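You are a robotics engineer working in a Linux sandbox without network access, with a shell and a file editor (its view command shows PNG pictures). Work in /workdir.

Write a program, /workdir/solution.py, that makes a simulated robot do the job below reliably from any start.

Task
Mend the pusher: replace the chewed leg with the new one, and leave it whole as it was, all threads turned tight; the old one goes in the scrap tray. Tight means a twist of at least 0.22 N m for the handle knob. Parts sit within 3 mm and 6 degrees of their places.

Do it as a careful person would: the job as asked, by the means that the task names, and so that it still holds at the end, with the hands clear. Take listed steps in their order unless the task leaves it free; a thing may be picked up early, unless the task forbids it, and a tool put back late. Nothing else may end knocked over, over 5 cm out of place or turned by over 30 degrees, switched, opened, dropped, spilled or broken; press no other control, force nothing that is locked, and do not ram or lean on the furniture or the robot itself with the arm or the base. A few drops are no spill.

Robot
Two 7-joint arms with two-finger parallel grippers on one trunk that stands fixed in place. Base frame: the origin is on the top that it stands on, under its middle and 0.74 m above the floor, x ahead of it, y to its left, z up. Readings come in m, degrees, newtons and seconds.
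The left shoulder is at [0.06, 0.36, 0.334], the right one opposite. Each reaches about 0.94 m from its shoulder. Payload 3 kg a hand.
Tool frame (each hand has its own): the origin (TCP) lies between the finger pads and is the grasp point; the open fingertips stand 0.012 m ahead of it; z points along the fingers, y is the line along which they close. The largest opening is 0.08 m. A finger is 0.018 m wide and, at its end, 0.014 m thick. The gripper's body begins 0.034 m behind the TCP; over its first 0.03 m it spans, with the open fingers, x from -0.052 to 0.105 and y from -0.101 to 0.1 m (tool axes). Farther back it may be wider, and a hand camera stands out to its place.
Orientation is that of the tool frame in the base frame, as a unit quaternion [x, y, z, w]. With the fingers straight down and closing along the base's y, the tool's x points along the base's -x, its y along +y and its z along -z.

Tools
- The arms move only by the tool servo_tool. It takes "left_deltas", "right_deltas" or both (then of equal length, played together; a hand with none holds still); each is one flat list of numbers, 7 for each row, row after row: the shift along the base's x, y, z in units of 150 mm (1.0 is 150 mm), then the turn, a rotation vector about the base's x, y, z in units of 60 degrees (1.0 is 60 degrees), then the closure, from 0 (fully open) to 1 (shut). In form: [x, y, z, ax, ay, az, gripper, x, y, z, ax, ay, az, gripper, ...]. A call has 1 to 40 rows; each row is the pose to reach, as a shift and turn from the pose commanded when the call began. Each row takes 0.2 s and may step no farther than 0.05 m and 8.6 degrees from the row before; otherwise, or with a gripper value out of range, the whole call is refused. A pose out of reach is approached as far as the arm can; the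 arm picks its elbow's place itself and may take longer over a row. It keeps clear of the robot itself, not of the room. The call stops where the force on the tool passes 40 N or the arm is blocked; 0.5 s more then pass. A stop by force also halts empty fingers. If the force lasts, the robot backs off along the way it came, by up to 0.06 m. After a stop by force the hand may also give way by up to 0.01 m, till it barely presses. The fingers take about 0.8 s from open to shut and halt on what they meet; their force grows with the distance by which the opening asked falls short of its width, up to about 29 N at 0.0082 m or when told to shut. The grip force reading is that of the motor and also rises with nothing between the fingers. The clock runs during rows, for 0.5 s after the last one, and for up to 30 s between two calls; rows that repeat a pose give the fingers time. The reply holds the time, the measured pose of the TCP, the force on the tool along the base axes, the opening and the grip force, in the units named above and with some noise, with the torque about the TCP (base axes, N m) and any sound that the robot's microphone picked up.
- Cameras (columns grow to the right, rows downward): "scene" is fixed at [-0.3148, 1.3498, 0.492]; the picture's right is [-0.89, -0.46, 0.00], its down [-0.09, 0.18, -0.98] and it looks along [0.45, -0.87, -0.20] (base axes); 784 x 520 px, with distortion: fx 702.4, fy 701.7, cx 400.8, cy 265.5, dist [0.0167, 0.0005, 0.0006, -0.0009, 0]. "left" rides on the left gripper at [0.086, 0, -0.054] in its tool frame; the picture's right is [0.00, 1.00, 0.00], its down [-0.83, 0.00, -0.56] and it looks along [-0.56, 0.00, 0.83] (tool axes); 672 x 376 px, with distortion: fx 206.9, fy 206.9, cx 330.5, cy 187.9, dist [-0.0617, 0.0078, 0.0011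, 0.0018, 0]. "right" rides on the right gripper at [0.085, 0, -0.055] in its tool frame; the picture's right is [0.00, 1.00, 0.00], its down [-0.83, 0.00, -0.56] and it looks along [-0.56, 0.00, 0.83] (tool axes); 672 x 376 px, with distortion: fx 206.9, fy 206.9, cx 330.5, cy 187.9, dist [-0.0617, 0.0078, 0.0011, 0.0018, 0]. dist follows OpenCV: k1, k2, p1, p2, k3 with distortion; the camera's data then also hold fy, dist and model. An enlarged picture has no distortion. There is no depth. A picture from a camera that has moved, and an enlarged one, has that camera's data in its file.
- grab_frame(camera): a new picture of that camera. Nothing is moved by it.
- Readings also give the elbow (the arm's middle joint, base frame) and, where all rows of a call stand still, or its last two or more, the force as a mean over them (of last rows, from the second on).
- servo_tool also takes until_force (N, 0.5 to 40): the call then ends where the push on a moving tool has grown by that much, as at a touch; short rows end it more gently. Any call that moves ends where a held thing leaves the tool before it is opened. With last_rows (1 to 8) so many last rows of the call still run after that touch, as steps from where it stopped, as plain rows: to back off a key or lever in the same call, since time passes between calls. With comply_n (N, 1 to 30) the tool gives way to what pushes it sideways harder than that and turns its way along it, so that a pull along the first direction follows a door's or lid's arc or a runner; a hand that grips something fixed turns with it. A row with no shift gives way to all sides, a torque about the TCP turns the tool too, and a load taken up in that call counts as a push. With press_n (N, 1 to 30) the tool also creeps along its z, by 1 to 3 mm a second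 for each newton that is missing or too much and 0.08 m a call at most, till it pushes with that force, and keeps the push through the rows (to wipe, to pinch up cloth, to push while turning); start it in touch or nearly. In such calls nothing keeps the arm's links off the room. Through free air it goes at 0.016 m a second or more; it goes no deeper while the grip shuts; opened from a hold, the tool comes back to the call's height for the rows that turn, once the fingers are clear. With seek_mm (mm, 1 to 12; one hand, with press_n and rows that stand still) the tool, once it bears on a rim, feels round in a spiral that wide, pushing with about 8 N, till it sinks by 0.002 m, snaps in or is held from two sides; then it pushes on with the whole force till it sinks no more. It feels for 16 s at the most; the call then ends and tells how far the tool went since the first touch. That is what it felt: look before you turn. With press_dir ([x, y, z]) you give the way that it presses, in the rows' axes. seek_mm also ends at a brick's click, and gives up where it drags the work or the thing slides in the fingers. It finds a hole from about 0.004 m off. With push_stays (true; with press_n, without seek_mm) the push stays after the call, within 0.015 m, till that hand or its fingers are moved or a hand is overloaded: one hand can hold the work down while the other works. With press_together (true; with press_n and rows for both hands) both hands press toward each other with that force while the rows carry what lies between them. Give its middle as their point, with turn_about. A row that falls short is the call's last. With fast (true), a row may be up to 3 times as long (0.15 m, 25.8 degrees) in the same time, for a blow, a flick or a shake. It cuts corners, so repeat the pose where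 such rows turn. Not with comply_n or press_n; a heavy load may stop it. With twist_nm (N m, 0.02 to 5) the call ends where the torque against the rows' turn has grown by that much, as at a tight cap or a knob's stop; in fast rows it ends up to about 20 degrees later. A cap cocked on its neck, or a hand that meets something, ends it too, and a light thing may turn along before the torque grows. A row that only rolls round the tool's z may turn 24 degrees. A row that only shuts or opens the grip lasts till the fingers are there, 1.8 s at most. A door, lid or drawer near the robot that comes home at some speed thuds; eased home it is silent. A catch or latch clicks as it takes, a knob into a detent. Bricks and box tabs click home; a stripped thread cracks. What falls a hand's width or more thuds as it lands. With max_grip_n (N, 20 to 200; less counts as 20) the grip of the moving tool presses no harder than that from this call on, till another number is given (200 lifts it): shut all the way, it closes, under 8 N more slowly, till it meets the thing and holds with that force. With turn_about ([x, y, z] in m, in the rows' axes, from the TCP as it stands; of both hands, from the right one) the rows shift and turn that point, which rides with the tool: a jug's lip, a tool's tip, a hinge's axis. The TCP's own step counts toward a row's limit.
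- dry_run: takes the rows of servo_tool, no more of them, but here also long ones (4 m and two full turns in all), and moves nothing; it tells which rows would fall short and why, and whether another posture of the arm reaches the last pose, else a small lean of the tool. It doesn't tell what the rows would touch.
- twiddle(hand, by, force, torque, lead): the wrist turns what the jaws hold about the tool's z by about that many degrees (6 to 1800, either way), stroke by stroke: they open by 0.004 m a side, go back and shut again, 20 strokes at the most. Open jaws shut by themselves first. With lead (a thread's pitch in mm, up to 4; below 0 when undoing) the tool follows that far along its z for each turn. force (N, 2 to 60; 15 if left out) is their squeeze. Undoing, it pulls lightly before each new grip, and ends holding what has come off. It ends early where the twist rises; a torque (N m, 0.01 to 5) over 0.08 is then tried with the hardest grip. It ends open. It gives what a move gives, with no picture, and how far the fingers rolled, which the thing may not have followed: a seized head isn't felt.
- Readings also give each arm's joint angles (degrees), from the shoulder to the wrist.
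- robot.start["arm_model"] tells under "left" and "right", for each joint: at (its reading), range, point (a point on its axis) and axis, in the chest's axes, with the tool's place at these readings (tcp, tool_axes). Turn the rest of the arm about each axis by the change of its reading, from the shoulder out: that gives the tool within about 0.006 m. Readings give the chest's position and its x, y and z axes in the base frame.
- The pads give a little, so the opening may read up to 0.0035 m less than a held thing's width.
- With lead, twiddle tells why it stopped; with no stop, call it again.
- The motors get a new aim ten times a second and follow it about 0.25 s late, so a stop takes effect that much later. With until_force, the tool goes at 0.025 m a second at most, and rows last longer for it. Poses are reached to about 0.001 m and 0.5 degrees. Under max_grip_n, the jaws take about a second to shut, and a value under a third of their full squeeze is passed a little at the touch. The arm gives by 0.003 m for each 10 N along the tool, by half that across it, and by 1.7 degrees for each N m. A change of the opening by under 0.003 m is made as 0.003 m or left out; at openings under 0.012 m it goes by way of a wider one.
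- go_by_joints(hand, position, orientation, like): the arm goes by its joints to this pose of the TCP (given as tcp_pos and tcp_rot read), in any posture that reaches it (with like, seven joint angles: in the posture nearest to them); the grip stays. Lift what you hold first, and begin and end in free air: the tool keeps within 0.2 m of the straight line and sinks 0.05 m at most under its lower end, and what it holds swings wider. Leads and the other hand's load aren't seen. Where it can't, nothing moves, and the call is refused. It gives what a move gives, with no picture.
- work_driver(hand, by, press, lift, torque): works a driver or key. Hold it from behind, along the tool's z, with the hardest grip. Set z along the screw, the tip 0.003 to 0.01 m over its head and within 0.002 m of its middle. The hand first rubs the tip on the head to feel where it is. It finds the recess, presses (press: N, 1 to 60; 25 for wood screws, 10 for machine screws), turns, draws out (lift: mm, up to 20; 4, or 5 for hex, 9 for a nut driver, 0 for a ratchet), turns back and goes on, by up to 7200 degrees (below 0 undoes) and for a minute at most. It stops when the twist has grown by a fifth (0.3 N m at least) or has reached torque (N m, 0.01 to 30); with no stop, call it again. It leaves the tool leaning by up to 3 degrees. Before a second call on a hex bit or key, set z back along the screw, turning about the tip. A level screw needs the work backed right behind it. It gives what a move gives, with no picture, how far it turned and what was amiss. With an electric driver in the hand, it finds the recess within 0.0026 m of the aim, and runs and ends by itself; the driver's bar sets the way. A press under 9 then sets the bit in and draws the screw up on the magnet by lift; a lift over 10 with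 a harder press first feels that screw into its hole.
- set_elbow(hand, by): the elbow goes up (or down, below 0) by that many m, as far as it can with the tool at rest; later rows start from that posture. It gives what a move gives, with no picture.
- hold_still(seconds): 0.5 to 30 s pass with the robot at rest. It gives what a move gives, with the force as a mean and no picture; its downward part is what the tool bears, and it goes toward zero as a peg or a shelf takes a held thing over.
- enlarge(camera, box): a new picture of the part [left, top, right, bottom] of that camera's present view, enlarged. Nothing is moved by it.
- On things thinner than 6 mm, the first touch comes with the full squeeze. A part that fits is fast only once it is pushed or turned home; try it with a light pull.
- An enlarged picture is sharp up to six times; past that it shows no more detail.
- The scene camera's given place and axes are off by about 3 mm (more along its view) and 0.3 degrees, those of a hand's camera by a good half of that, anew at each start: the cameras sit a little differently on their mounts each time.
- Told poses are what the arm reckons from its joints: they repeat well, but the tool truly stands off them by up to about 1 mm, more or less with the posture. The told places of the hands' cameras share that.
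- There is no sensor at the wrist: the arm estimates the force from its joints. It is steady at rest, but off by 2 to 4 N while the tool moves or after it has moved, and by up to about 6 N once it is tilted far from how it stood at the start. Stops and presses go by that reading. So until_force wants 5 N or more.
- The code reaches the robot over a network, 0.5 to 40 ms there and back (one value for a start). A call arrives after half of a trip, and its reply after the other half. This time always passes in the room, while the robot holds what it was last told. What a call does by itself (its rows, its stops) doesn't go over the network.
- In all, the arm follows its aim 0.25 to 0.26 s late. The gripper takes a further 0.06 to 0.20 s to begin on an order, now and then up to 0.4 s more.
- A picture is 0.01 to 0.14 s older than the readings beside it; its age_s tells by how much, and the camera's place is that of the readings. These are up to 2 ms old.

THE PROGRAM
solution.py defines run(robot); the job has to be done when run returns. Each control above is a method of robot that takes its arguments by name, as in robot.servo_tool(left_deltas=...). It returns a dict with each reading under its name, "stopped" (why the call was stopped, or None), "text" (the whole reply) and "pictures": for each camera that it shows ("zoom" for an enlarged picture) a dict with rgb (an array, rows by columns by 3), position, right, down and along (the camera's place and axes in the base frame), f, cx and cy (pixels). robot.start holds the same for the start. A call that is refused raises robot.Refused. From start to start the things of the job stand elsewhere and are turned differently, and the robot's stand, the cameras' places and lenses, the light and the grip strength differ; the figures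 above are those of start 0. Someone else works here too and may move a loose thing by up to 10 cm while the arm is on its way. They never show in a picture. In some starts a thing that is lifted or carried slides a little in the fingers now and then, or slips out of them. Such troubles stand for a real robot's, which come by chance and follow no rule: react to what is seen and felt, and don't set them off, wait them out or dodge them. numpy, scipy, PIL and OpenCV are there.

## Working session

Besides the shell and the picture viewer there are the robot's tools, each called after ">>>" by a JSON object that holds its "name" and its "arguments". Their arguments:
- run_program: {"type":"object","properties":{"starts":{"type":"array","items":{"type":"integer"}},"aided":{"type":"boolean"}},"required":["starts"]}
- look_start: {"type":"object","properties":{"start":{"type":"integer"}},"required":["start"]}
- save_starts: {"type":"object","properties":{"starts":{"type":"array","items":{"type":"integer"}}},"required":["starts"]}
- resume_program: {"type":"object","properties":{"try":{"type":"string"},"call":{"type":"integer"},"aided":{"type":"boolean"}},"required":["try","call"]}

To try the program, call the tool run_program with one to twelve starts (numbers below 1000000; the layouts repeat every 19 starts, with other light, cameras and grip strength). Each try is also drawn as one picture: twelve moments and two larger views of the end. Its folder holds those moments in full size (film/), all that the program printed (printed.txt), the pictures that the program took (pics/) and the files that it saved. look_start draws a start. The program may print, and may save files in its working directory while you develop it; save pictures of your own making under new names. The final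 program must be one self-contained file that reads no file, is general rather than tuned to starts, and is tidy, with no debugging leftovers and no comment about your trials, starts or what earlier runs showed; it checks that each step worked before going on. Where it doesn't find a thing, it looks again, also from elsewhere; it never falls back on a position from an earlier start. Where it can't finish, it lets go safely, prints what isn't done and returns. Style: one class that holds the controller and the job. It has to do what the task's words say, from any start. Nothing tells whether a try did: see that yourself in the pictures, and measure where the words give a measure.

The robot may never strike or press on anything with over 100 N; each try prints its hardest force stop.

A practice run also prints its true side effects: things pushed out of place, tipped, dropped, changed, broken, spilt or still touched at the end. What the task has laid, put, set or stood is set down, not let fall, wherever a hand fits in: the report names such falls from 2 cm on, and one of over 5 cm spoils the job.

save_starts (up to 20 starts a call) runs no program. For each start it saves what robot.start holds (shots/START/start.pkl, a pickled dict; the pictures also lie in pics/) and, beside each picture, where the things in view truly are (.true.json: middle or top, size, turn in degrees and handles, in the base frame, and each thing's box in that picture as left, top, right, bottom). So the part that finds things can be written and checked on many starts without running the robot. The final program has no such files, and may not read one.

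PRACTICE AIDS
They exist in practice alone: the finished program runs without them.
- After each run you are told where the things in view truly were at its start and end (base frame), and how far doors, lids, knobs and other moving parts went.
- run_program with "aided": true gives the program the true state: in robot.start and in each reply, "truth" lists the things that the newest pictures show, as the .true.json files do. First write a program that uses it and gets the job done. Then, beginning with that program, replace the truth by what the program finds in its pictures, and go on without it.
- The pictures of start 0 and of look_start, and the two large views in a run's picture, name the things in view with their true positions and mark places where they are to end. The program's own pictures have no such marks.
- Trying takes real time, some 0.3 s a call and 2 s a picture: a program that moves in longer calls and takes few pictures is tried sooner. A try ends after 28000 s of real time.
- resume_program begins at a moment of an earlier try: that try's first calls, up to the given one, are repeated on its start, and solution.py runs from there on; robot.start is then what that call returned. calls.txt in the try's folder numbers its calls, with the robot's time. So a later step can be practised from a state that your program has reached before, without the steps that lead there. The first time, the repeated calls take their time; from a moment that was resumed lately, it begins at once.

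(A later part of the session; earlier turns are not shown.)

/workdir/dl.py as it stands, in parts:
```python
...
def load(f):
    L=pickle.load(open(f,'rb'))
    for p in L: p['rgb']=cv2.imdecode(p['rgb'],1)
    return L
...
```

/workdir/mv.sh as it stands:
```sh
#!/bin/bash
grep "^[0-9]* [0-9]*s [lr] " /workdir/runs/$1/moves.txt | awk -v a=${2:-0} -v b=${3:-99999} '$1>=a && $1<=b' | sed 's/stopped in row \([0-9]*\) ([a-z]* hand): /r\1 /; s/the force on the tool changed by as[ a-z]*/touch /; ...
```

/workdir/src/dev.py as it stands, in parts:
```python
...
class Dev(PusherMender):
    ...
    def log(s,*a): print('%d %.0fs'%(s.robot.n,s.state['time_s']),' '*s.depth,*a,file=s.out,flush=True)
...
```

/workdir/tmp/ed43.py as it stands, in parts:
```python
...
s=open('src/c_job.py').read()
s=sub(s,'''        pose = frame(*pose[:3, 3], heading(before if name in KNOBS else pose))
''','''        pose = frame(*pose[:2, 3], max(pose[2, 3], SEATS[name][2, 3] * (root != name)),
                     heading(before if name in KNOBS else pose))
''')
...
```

```bash
cd /workdir && W=150 ./mv.sh 053_start9 541 555 | sed 's/ F \[.*q/ q/'; python - <<'EOF'
import pickle,cv2,numpy as np
S=pickle.load(open('runs/053_start9/log.pkl','rb'))
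g=lambda c:[s for s in S if s['call']>=c][0]
for c in (429,533): print([(t['centre'],t['size'],t['yaw'],t.get('tilt'),t['foot_top_z']) for t in g(c)['truth'] if 'riser' in t['name']])
cv2.imwrite('tmp/s.png',np.hstack([cv2.imdecode(g(c)['rgb'],1)[...,::-1] for c in (426,530)]))
EOF
```

```text
541 932s r n8 2.2s to [0.2782 0.1344 0.0885] -126.3 err [0.6 0.1 1.5] [-0. 0.3 0.2] gap 0.0286 q [ 80 23 -13 129 11 29 5]
543 935s r n11 3.1s to [0.32 0.0085 0.3399] -180.0 err [ 0.1 -0.7 -0. ] [0.3 0.1 0. ] gap 0.0286 q [ 75 -18 -19 136 -7 62
544 939s r n16 3.7s to [0.32 0.0085 0.3399] 180.0 err [0.4 0.6 0.6] [ 0.1 0. -0.1] gap 0.0286 q [ 92 -38 -42 160 16 14 34] 
547 949s l n41 10.0s to [0.444 0.1174 0.4474] 0.0 err [-0.2 0.4 0.2] [-0. 0.3 0.2] gap 0.0701 q [ 98 -70 -60 141 -32 52 -1
548 950s l n3 1.2s to [0.444 0.0396 0.3696] -0.0 err [-0.1 0.4 0.1] [-0. 0.3 0.2] gap 0.0701 q [ 108 -60 -72 144 -36 34 -121
549 952s l n9 1.8s to [0.444 0.0113 0.3413] -0.0 err [ 0.4 -0.2 -24.5] [-0.2 -0.2 -0.2] gap 0.0701 q [ 110 -59 -74 143 -3
550 953s l n1 0.7s to [0.4444 0.0288 0.3585] 0.0 err [-0.9 0.6 -0.2] [-0.1 0.1 0. ] gap 0.0701 q [ 110 -59 -74 143 -37 32 -
551 954s l n4 1.4s to [0.4445 0.1352 0.4643] 0.0 err [-1.2 -0.1 -0.2] [-0.1 0.3 0. ] gap 0.0701 q [ 95 -70 -58 140 -29 55 -
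554 964s l n41 9.6s to [0.28 0.79 0.4 ] -162.1 err [-0.5 -0.1 -0.1] [-0.1 0.3 0.2] gap 0.0701 q [ 10 -32 -61 122 -29 77 -
555 967s r n15 3.5s to [0.3199 0.0087 0.3399] -180.0 err [ 0.6 -1.7 3. ] [0.3 0.5 1.7] gap 0.0286 q [ 72 -18 -17 136 -5 62
[([0.289, 0.018, 0.019], [0.24, 0.03, 0.026], -4.0, 90, [0.004, 0.034])]
[([0.33, 0.209, 0.019], [0.24, 0.03, 0.026], -127.0, 90, [0.004, 0.034])]
```

View /workdir/tmp/s.png

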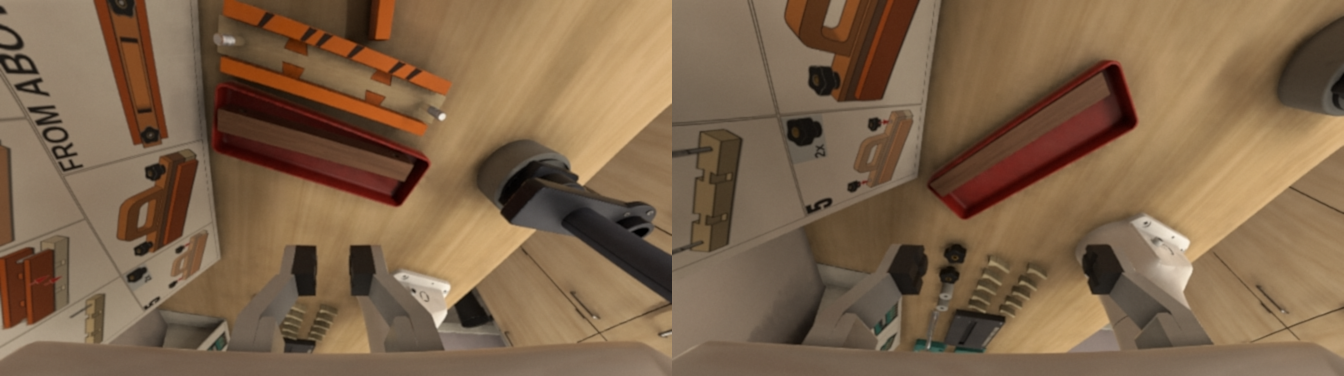

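```bash
cd /workdir && ls && wc -l src/*.py solution.py && cat build.sh && cat ed.py
```

```text
base.py
build.sh
col.py
dl.py
drops.py
e1.py
e2.py
e3.py
e4.py
e5.py
e6.py
e7.py
e8.py
e9.py
ed.py
fake.py
ik.py
lay.py
lg.sh
mk.sh
mk17.py
mont.py
mv.sh
pics
pr.sh
rl.sh
runs
shot.py
shots
solution.py
src
stall.py
start0
t1.py
t10.py
t11.py
t12.py
t13.py
t14.py
t15.py
t16.py
t17.py
t18.py
t19.py
t2.py
t20.py
t21.py
t22.py
t23.py
t24.py
t25.py
t26.py
t27.py
t28.py
t29.py
t3.py
t30.py
t31.py
t32.py
t33.py
t34.py
t35.py
t36.py
t4.py
t5.py
t6.py
t7.py
t8.py
t9.py
t_col.py
t_plot.py
tile.py
tmp
vl.py
walk.py
   207 src/a_geom.py
   238 src/b_vision.py
  1386 src/c_job.py
    94 src/dev.py
  1948 solution.py
  3873 total
#!/bin/bash
# build.sh [dev]: assemble solution.py
cd /workdir; cat src/a_geom.py src/b_vision.py src/c_job.py > solution.py
[ "$1" = dev ] && cat src/dev.py >> solution.py
python -c "import solution" && wc -l solution.py
def sub(s,a,b):
    assert s.count(a)==1,(s.count(a),a); return s.replace(a,b)
def cut(s,a,b,new):
    assert s.count(a)==1,(s.count(a),a)
    i=s.index(a); j=s.index(b,i); return s[:i]+new+s[j:]
```

```bash
cd /workdir && sed -n 1,420p src/c_job.py
```

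```text
KNOBS = ("first knob", "second knob")
BARS = ("riser", "handle")
LEGS = ("old leg", "new leg")
# How each thing is taken: the TCP's height over its foot and offsets along it, its width between
# the pads, the jaws' opening, and the height over its seat from which it is put in.
GRIPS = {
    "sole": SimpleNamespace(z=0.12, offsets=(0.0,), width=0.022, opening=0.05, entry=0.0),
    "handle": SimpleNamespace(z=0.066, offsets=(0.027,), width=0.022, opening=0.05, entry=0.03),
    "riser": SimpleNamespace(z=0.029, offsets=(0.034,), width=0.03, opening=0.05, entry=0.056),
    **dict.fromkeys(LEGS, SimpleNamespace(
        z=0.0435, offsets=(0.022, 0.045, 0.065, 0.085), width=0.013, opening=0.031, entry=0.035)),
    **dict.fromkeys(KNOBS, SimpleNamespace(
        z=0.026, offsets=(0.0,), width=0.033, opening=0.046, entry=0.02))}
# The turns about its length, in degrees, in which a bar can rest on the bare table.
RESTS = {"handle": (0, 94, 180), "riser": (0, 90),
         **dict.fromkeys(LEGS, (0, 90, 180, -39, -90, -124))}
TOPPLED = 60  # degrees of that turn from which it takes both hands to stand a bar up
WORKPLACE = ((-0.06, -0.55), (0.7, 0.5))  # corners of the part of the table that is searched

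# Leeway of a fit along and about a thing's own axes, in m and radians.
STANDING = (0.02, 0.02, 0.0007, 0.002, 0.002, 0.3)
IN_HAND = (0.004, 0.0007, 0.002, 0.005, 0.03, 0.005)
KNOB_IN_HAND = (0.003, 0.003, 0.001, 0.005, 0.005, 0.5)
SEATED = (0.002, 0.002, 0.004, 0.002, 0.02, 0.02)
KNOB_SEATED = (0.0005, 0.0005, 0.005, 0.002, 0.002, 0.5)
FALLEN = (0.01, 0.01, 0.01, 0.3, 0.3, 0.4)
MOUNT = (0.0015, 0.0015, 0.0015, 0.003, 0.003, 0.003)
SURE, LIKELY = 0.5, 0.33  # shares of a thing's edges that a picture has to bear out

STUD_TOP = 0.077
PITCH = 0.00125
THREAD = 2150  # degrees from a knob's seat to the end of its thread
FREE = THREAD + 150  # and to where it has surely come off
SWING = 54  # degrees that the hand can turn each way before its body meets the handle
TURNING_HEIGHT = 0.0225  # of the TCP over a knob's foot: the pads cover its whole head
LEANS = (-35, 55)  # degrees that the hand can lean with its fingertips on the table
TIGHT = 0.45  # N m, with the margin that the coarse torque reading calls for

# Points on a hand's body, camera and wrist in its tool frame; and these with the fingertips.
BODY = np.array([(x, y, -0.034) for x in (-0.025, 0, 0.025) for y in np.linspace(-0.1, 0.1, 11)]
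                + [(x, y, -0.045) for x in (-0.052, 0.06, 0.09) for y in (-0.018, 0.018)]
                + [(0.105, y, -0.058) for y in (-0.018, 0.018)]
                + [(x, y, -0.1) for x in (-0.03, 0.03) for y in np.linspace(-0.1, 0.1, 7)]
                + [(*xy, z) for xy in circle(0, 0, 0.07, 8) for z in (-0.13, -0.19)])
UNDERSIDE = np.vstack([BODY, [(0, y, 0.012) for y in np.linspace(-0.036, 0.036, 7)]])


def hand_points(opening):
    """The underside of a hand whose fingers stand this far apart."""
    return np.vstack([BODY, [(x, side * (opening / 2 + y), z) for x in (-0.009, 0.009) for side in (-1, 1)
                             for y, z in ((0, 0.012), (0.014, 0.012), (0.017, -0.01), (0.028, -0.03))]])


def grip_on(name, yaw, along):
    """The tool's pose in the frame of a thing that it takes."""
    return frame(yaw=yaw) @ frame(x=along, z=GRIPS[name].z) @ DOWN


def grip_across(name, roll, along, depth=0.012):
    """A frame for taking a bar from so many degrees round from its top, and its width there."""
    spots = spots_on(SHAPES[name])
    _, ys, zs = carry(rolled(roll), spots[abs(spots[:, 0] - along) < 0.011]).T
    z = max(zs.max() - depth, zs.min() + min(0.016, np.ptp(zs) / 2 + 0.004))
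    ys = ys[zs > z - 0.013]
    return rolled(-roll) @ frame(along, (ys.min() + ys.max()) / 2, z), np.ptp(ys)


def lookalikes(name, pose):
    """All poses in which a part looks as it does in this one."""
    turns = [frame(), frame(yaw=180)] if name in BARS else [frame()]
    if name == "riser":
        turns += [turn @ frame(z=0.026) @ rolled(180) for turn in turns]
    return [pose @ turn for turn in turns]


def upright(pose):
    return frame(*pose[:2, 3], 0, heading(pose))


def levelled(tool):
    return frame(*tool[:3, 3], heading(tool)) @ DOWN


def leaning(degrees):
    """A tool with its fingers down that leans about its closing line, camera up."""
    return DOWN @ nudge([0, 0, 0, 0, np.radians(degrees), 0])


def roll_of(up):
    """By how many degrees a direction in a bar's frame lies round its length from its top."""
    return np.degrees(np.arctan2(up[1], up[2]))


def righted(local):
    """The cost and pose of a held knob at the hand's best lean: upright, or else on its side."""
    poses = [leaning(lean) @ local for lean in np.linspace(*LEANS, 19)]
    costs = np.interp([tilt(pose) for pose in poses], (0, 20, 30, 90, 105, 180), (0, 3, 13, 8, 12, 14))
    return costs.min(), poses[costs.argmin()]


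def fallen_grips(name, pose):
    """Tool poses for taking a part as it lies, each with the width there and a cost."""
    if name in KNOBS:
        head, top = carry(pose, np.array([0, 0, 0.018])), pose[:3, 2]
        for yaw, lean in product(azimuth(top) + np.arange(0, 360, 30), np.linspace(*LEANS, 7)):
            tool = frame(*head, yaw) @ leaning(lean)
            if abs(top @ tool[:3, 1]) < 0.3:
                yield tool, GRIPS[name].width, righted(np.linalg.inv(tool) @ pose)[0] + 0.01 * abs(lean)
        return
    roll = roll_of(pose[2])
    for along, depth, camera in product((0, 0.02, -0.02, 0.075, -0.075, 0.09, -0.09),
                                        (0.018, 0.009, 0), (1, -1)):
        place, width = grip_across(name, roll, along, depth)
        grip = place @ frame(yaw=90 - 90 * camera) @ DOWN
        if width < 0.062 and not within(SHAPES[name], carry(grip, BODY), 0.008).any():
            # A bar that has to change hands is taken by an end, with the camera outward.
            cost = 30 * abs(along * camera - 0.02)
            if abs(roll) > TOPPLED:
                cost = (6 + cost) * (along * camera < 0.08)
            yield pose @ grip, width, cost + np.interp(depth, (0, 0.009, 0.018), (1.5, 0.4, 0))


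def raised(pose, height):
    return frame(z=height) @ pose


def helix(pose, degrees, step, pitch):
    """Poses that turn a downward tool counterclockwise from above, rising by pitch each turn."""
    turns = np.linspace(0, degrees, int(np.ceil(abs(degrees) / step)) + 1)[1:]
    return [pose @ frame(z=-pitch * turn / 360, yaw=-turn) for turn in turns]


def wiggle(pose):
    """Poses that feel round a pose in a widening spiral, swinging a little, and come back to it."""
    rows = np.arange(1, 39)
    reach, phase = 0.0035 * np.minimum(rows / 28, 1), 2 * np.pi * rows
    steps = frame(reach * np.cos(phase / 8), reach * np.sin(phase / 8), 0, 300 * reach * np.sin(phase / 13))
    return [*(pose @ steps), pose, pose]


def heights_under(heights, poses, points):
    """By how much a height map stands above the points, at each of the poses."""
    world = points @ np.swapaxes(poses[:, :3, :3], 1, 2) + poses[:, None, :3, 3]
    i = np.clip(np.round((world[..., 0] - MAP_X[0]) / CELL), 0, len(MAP_X) - 1).astype(int)
    j = np.clip(np.round((world[..., 1] - MAP_Y[0]) / CELL), 0, len(MAP_Y) - 1).astype(int)
    return heights[i, j] - world[..., 2]


def widened(heights, margin):
    size = 2 * round(margin / CELL) + 1
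    return cv2.dilate(heights, cv2.getStructuringElement(cv2.MORPH_ELLIPSE, (size, size)))


def crowding(heights, poses, points):
    """A cost for each pose: 10 or more where the points would touch, less where they come near."""
    cost = np.zeros(len(poses))
    for margin, weight in ((0.005, 10), (0.015, 1.5), (0.03, 0.3)):
        hits = heights_under(widened(heights, margin), poses, points) > 0.003
        cost += weight * (hits.any(axis=1) + 3 * hits.mean(axis=1))
    return cost


def cheapest_path(first, last, cost):
    """Close-set (x, y, angle) from first to last, bowed so that cost(paths) comes out least."""
    def paths(bows, count):
        share = np.linspace(0, 1, count)[:, None]
        return first + share * (last - first) + np.sin(np.pi * share * (1, 2, 3)) @ bows

    noise = np.random.default_rng(0).standard_normal((7, 150, 3, 3))
    elite, spread = np.zeros((1, 3, 3)), np.outer((1, 0.5, 0.3), (0.13, 0.13, 40))
    for draw in noise * np.linspace(0.2, 1.4, 150)[:, None, None]:
        trials = np.concatenate([elite, elite.mean(axis=0) + spread * draw])
        elite = trials[np.argsort(cost(paths(trials, 40)))[:12]]
        spread = 0.3 * spread + elite.std(axis=0)
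    return paths(elite[0], 120)


class PusherMender:
    """Takes the pusher apart, swaps its leg and puts it together again, one hand at a time."""

    def __init__(self, robot):
        self.robot = robot
        self.state = robot.start
        self.base = {h: np.array(robot.start["arm_model"][h]["point"][0][:2]) for h in HANDS}
        self.aim = {hand: self.tool(hand) for hand in HANDS}
        self.opening = dict.fromkeys(HANDS, 0.08)
        self.mount = dict.fromkeys(HANDS, np.eye(4))
        self.parked = set()
        self.hand = "left"
        # Each known thing rests on a holder (None for the table, a hand, or the sole) at a pose.
        self.holder, self.local = {}, {}
        self.taken = np.eye(4)  # the load's pose in the tool frame when the fingers closed
        self.width = 0.0  # and their gap
        self.unwound = dict.fromkeys(KNOBS, 0.0)  # degrees from the seat
        self.axis = np.zeros(2)  # where the hand turns a knob
        self.home = None  # the pusher's own place
        self.lost = set()  # things that may not be where, or stand as, they are thought to
        self.setbacks = []  # the hands that met them, in the present step
        self.chance = np.random.default_rng(0)
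        self.bare = np.zeros(GRID.shape[:2], bool)
        self.clutter = np.zeros(GRID.shape[:2], np.float32)

    # ---- What is where

    def tool(self, hand):
        pose = frame(*self.state[hand + "_tcp_pos"])
        pose[:3, :3] = Rotation.from_quat(self.state[hand + "_tcp_rot"]).as_matrix()
        return pose

    def reading(self, name):
        return self.state[f"{self.hand}_{name}"]

    def pose(self, name):
        if name is None:
            return np.eye(4)
        if name in HANDS:
            return self.tool(name)
        return self.pose(self.holder[name]) @ self.local[name]

    def put(self, name, holder, pose):
        self.holder[name], self.local[name] = holder, np.linalg.inv(self.pose(holder)) @ pose

    def held(self):
        return next((name for name in self.holder if self.holder[name] == self.hand), None)

    def root(self, name):
        return "sole" if self.holder[name] == "sole" else name

    def group(self, name):
        return [name] + [part for part in self.holder if self.holder[part] == name]

    def model(self, name):
        """A thing and what rides on it, as (shape, pose) in its own frame."""
        return [(SHAPES[part], np.eye(4) if part == name else self.local[part])
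                for part in self.group(name)]

    def scene(self, without=()):
        return [(SHAPES[name], self.pose(name)) for name in self.holder if name not in without]

    def footprint(self, name, rest=np.eye(4)):
        """Points all over the underside of a thing that has this pose."""
        boxes = [carry(rest @ pose, piece.corners) for shape, pose in self.model(name) for piece in shape]
        bottom, points = min(corners[:, 2].min() for corners in boxes), []
        for corners in boxes:
            xs, ys = (np.linspace(a, b, int((b - a) / 0.016) + 2)
                      for a, b in zip(corners.min(axis=0)[:2], corners.max(axis=0)))
            points += [(x, y, bottom) for x in xs for y in ys]
        points = np.array(points)
        outermost = points[np.argsort(-np.linalg.norm((points - points.mean(axis=0)) * (0.1, 1, 0), axis=1))]
        return outermost[np.unique(np.round(outermost / 0.012), axis=0, return_index=True)[1]]

    def heights(self, without=(), robot=True):
        """A height map of all that stands on the table."""
        heights = self.clutter.copy()
        for shape, pose in self.scene([*without, *(self.group(self.held()) if self.held() else ())]):
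            for piece in shape:
                corners = carry(pose, piece.corners)
                cells = np.round((corners[:, 1::-1] - (MAP_Y[0], MAP_X[0])) / CELL).astype(np.int32)
                layer = cv2.fillConvexPoly(np.zeros_like(heights), cv2.convexHull(cells), corners[:, 2].max())
                # The thin studs are widened, lest they pass between the points that stand for a hand.
                heights = np.maximum(heights, widened(layer, 0.008 * (piece.colour == GREY)))
        return np.where(robot & self.robot_cells(0), np.float32(0.6), heights)

    def robot_cells(self, margin):
        """The map's cells under the arms' feet and the post between them."""
        discs = [(self.base[hand], 0.095) for hand in HANDS] + [((0, 0), 0.055)]
        return np.any([np.linalg.norm(GRID[..., :2] - centre, axis=-1) < radius + margin
                       for centre, radius in discs], axis=0)

    # ---- Moving

    def bearing(self, hand, xy):
        return azimuth(self.base[hand] - xy)

    def wrist(self, hand, poses):
        """The last joint's angle at tool poses with the fingers down."""
        return wrap(SIDE[hand] * (heading(poses) - self.bearing(hand, poses[..., :2, 3])), -225)

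    def with_wrist(self, hand, x, y, z, wrist):
        bearing = self.bearing(hand, np.stack([x, y], axis=-1))
        return frame(x, y, z, bearing + SIDE[hand] * wrist) @ DOWN

    def strain(self, hand, poses):
        """A cost for each tool pose: 10 or more where the arm is at or past its limits."""
        wrists = poses[:, :2, 3] - 0.2 * poses[:, :2, 2]
        reach, other, post = (np.linalg.norm(wrists - centre, axis=1)
                              for centre in (self.base[hand], self.base[OTHER[hand]], 0))
        outward = ((wrists - self.base[hand]) * poses[:, :2, 2]).sum(axis=1) / reach
        return (np.interp(reach, (0, 0.265, 0.28, 0.3, 0.34, 0.38, 0.42, 0.68, 0.75, 0.79, 1.2),
                          (99, 30, 9, 4, 2.5, 0.8, 0, 0.3, 2, 30, 99))
                + np.interp(other, (0, 0.17, 0.21, 0.25, 0.3), (99, 30, 4, 1, 0))
                + np.interp(post, (0, 0.1, 0.125, 0.17, 0.22), (99, 30, 3, 0.7, 0))
                + np.interp(outward, (0.05, 0.25, 0.5), (0, 4, 20))
                + np.interp(poses[:, 0, 3], (-0.3, 0, 0.07), (99, 10, 0))
                + np.interp(self.wrist(hand, poses), (-208, -198, -175, 75, 105, 117),
                            (30, 1.5, 0, 0, 1.5, 30)))

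    def rows_along(self, path, start, goal, step):
        """Poses along a path, a servo row apart, whose lean goes over from start's to goal's."""
        moves = np.diff(path, axis=0)
        cost = np.maximum(np.linalg.norm(moves[:, :3], axis=1) / step, abs(moves[:, 3]) / 7.8)
        leans = [offset(levelled(end), end) for end in (start, goal)]
        cost = np.r_[0, np.cumsum(cost + 1e-6)]
        count = int(np.ceil(cost[-1] + np.degrees(np.linalg.norm(leans[1] - leans[0])) / 3))
        return [frame(*(np.interp(share * cost[-1], cost, axis) for axis in path.T)) @ DOWN
                @ nudge(leans[0] + share * (leans[1] - leans[0]))
                for share in np.arange(1, count + 1) / count]

    def straight(self, start, goal, step=0.04):
        turn = wrap(heading(goal) - heading(start))
        path = np.array([[*start[:3, 3], heading(start)], [*goal[:3, 3], heading(start) + turn]])
        return self.rows_along(path, start, goal, step)

    def route(self, start, goal, load=None, grip=None):
        """Poses from start to goal, round or over what is in the way; a load is carried low."""
        hand, points, floor = self.hand, UNDERSIDE, min(0.16, max(start[2, 3], goal[2, 3]))
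        if load:
            points = np.vstack([points, carry(DOWN, self.footprint(load, DOWN @ np.linalg.inv(grip)))])
        points = np.unique(np.vstack([carry(np.linalg.inv(levelled(end)) @ end, points).round(3)
                                      for end in (start, goal)]), axis=0)
        floor = points[:, 2].max() if load else floor
        heights = self.heights(self.group(load) if load else (), robot=False)
        wide, robot = widened(heights, 0.02), np.float32(self.robot_cells(0.01))

        def lay_out(paths):
            poses = self.with_wrist(hand, *paths[..., :2].reshape(-1, 2).T, 0, paths[..., 2].ravel())
            yaw = np.unwrap(heading(poses).reshape(paths.shape[:-1]), period=360)
            steps = np.hypot(np.linalg.norm(np.diff(paths[..., :2], axis=-2), axis=-1),
                             0.002 * np.diff(yaw))
            return poses, yaw, steps

        def cost(paths):
            poses, yaw, steps = lay_out(paths)
            climb = np.maximum(heights_under(wide, poses, points).max(axis=1) - floor, 0)
            bumps = (heights_under(robot, poses, points) > 0.5).sum(axis=1)
            rate = 1 + self.strain(hand, poses) + (40 if load else 5) * climb + 4 * bumps
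            rate = rate.reshape(yaw.shape)
            return ((rate[:, 1:] + rate[:, :-1]) * steps).sum(axis=1) + 99 * (
                abs(paths[..., 2] + 45).max(axis=1) > 170)

        path = cheapest_path(*(np.r_[end[:2, 3], self.wrist(hand, end)] for end in (start, goal)), cost)
        poses, yaw, steps = lay_out(path)
        way = np.r_[0, np.cumsum(steps)]
        need = np.where(np.minimum(way, way[-1] - way) < 0.03,
                        *(heights_under(level, poses, points).max(axis=1) + margin
                          for level, margin in ((widened(heights, 0.005), 0.008), (wide, 0.016))))
        need = np.maximum(need, floor)
        need[[0, -1]] = np.maximum(need[[0, -1]], (start[2, 3], goal[2, 3]))
        z = (need - (1.2 if load else 0.6) * abs(way[:, None] - way)).max(axis=1)
        path = np.vstack([[*start[:3, 3], yaw[0]], np.column_stack([path[:, :2], z, yaw]),
                          [*goal[:3, 3], yaw[-1]]])
        return self.rows_along(path, start, goal, 0.03 if load else 0.045)

    def deltas(self, poses, openings):
        aim, rows, turn = self.aim[self.hand], [], np.zeros(3)
        for pose, opening in zip(poses, openings):
            short = Rotation.from_matrix(pose[:3, :3] @ aim[:3, :3].T).as_rotvec(degrees=True)
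            long = short * (1 - 360 / max(np.linalg.norm(short), 1e-9))
            turn = min((short, long), key=lambda way: np.linalg.norm(way - turn) - 1e-3 * (way is short))
            rows += [*(pose[:3, 3] - aim[:3, 3]) / 0.15, *turn / 60, 1 - opening / 0.08]
        return {self.hand + "_deltas": [float(value) for value in rows]}

    def reachable(self, poses):
        poses = poses[::-int(np.ceil(len(poses) / 40))][::-1]
        try:
            reply = self.robot.dry_run(**self.deltas(poses, [0.05] * len(poses)))
        except self.robot.Refused:
            return False
        return "fall short" not in reply["text"]

    def servo(self, poses, openings=None, **options):
        """Run the working hand through poses. True if a stop asked for in options ended that."""
        hand, load = self.hand, self.held()
        openings = openings or [self.opening[hand]] * len(poses)
        self.parked.discard(hand)
        for first in range(0, len(poses), 40):
            rows = slice(first, first + 40)
            self.state = self.robot.servo_tool(**self.deltas(poses[rows], openings[rows]), **options)
            self.opening[hand] = openings[rows][-1]
            aim, tool = poses[rows][-1], self.tool(hand)
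            error = offset(aim, tool)
            astray = max(np.linalg.norm(error[:3]) / 0.004, np.linalg.norm(error[3:]) / 0.05)
            known = not (astray > 1 or self.state["stopped"] or "press_n" in options)
            self.aim[hand] = aim @ nudge(0.25 * error) if known else tool
            if load and (self.reading("finger_gap") < self.width - 0.0055
                         or "left the tool" in (self.state["stopped"] or "")):
                self.put(load, None, upright(self.pose(load)))
                self.lost.add(load)
                raise RuntimeError(f"the {load} slipped out of the fingers")
            if options and self.state["stopped"]:
                return True
            if not options and (astray > 2 or self.state["stopped"]):
                raise RuntimeError(f"the {hand} hand was stopped: {self.state['stopped']}")
        return False

    def move(self, goal, step=0.04, **options):
        return self.servo(self.straight(self.aim[self.hand], goal, step), **options)

    def travel(self, goal):
        load = self.held()
        poses = self.route(self.aim[self.hand], goal, load, load and np.linalg.inv(self.local[load]))
        if not self.reachable(poses):
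            raise RuntimeError(f"the {self.hand} hand has no way to {goal[:3, 3].round(2)}")
        self.servo(poses)

    def set_jaws(self, opening):
        self.servo([self.aim[self.hand]], [opening])

    def use(self, hand):
        """Make this the working hand, with the other one out of its way."""
        self.hand = OTHER[hand]
        self.park()
        self.hand = hand

    def park(self):
        if self.hand not in self.parked:
            x, y = self.base[self.hand] + (0.22, SIDE[self.hand] * 0.43)
            self.rise(0.2)
            self.travel(self.with_wrist(self.hand, x, y, 0.4, -45))
```

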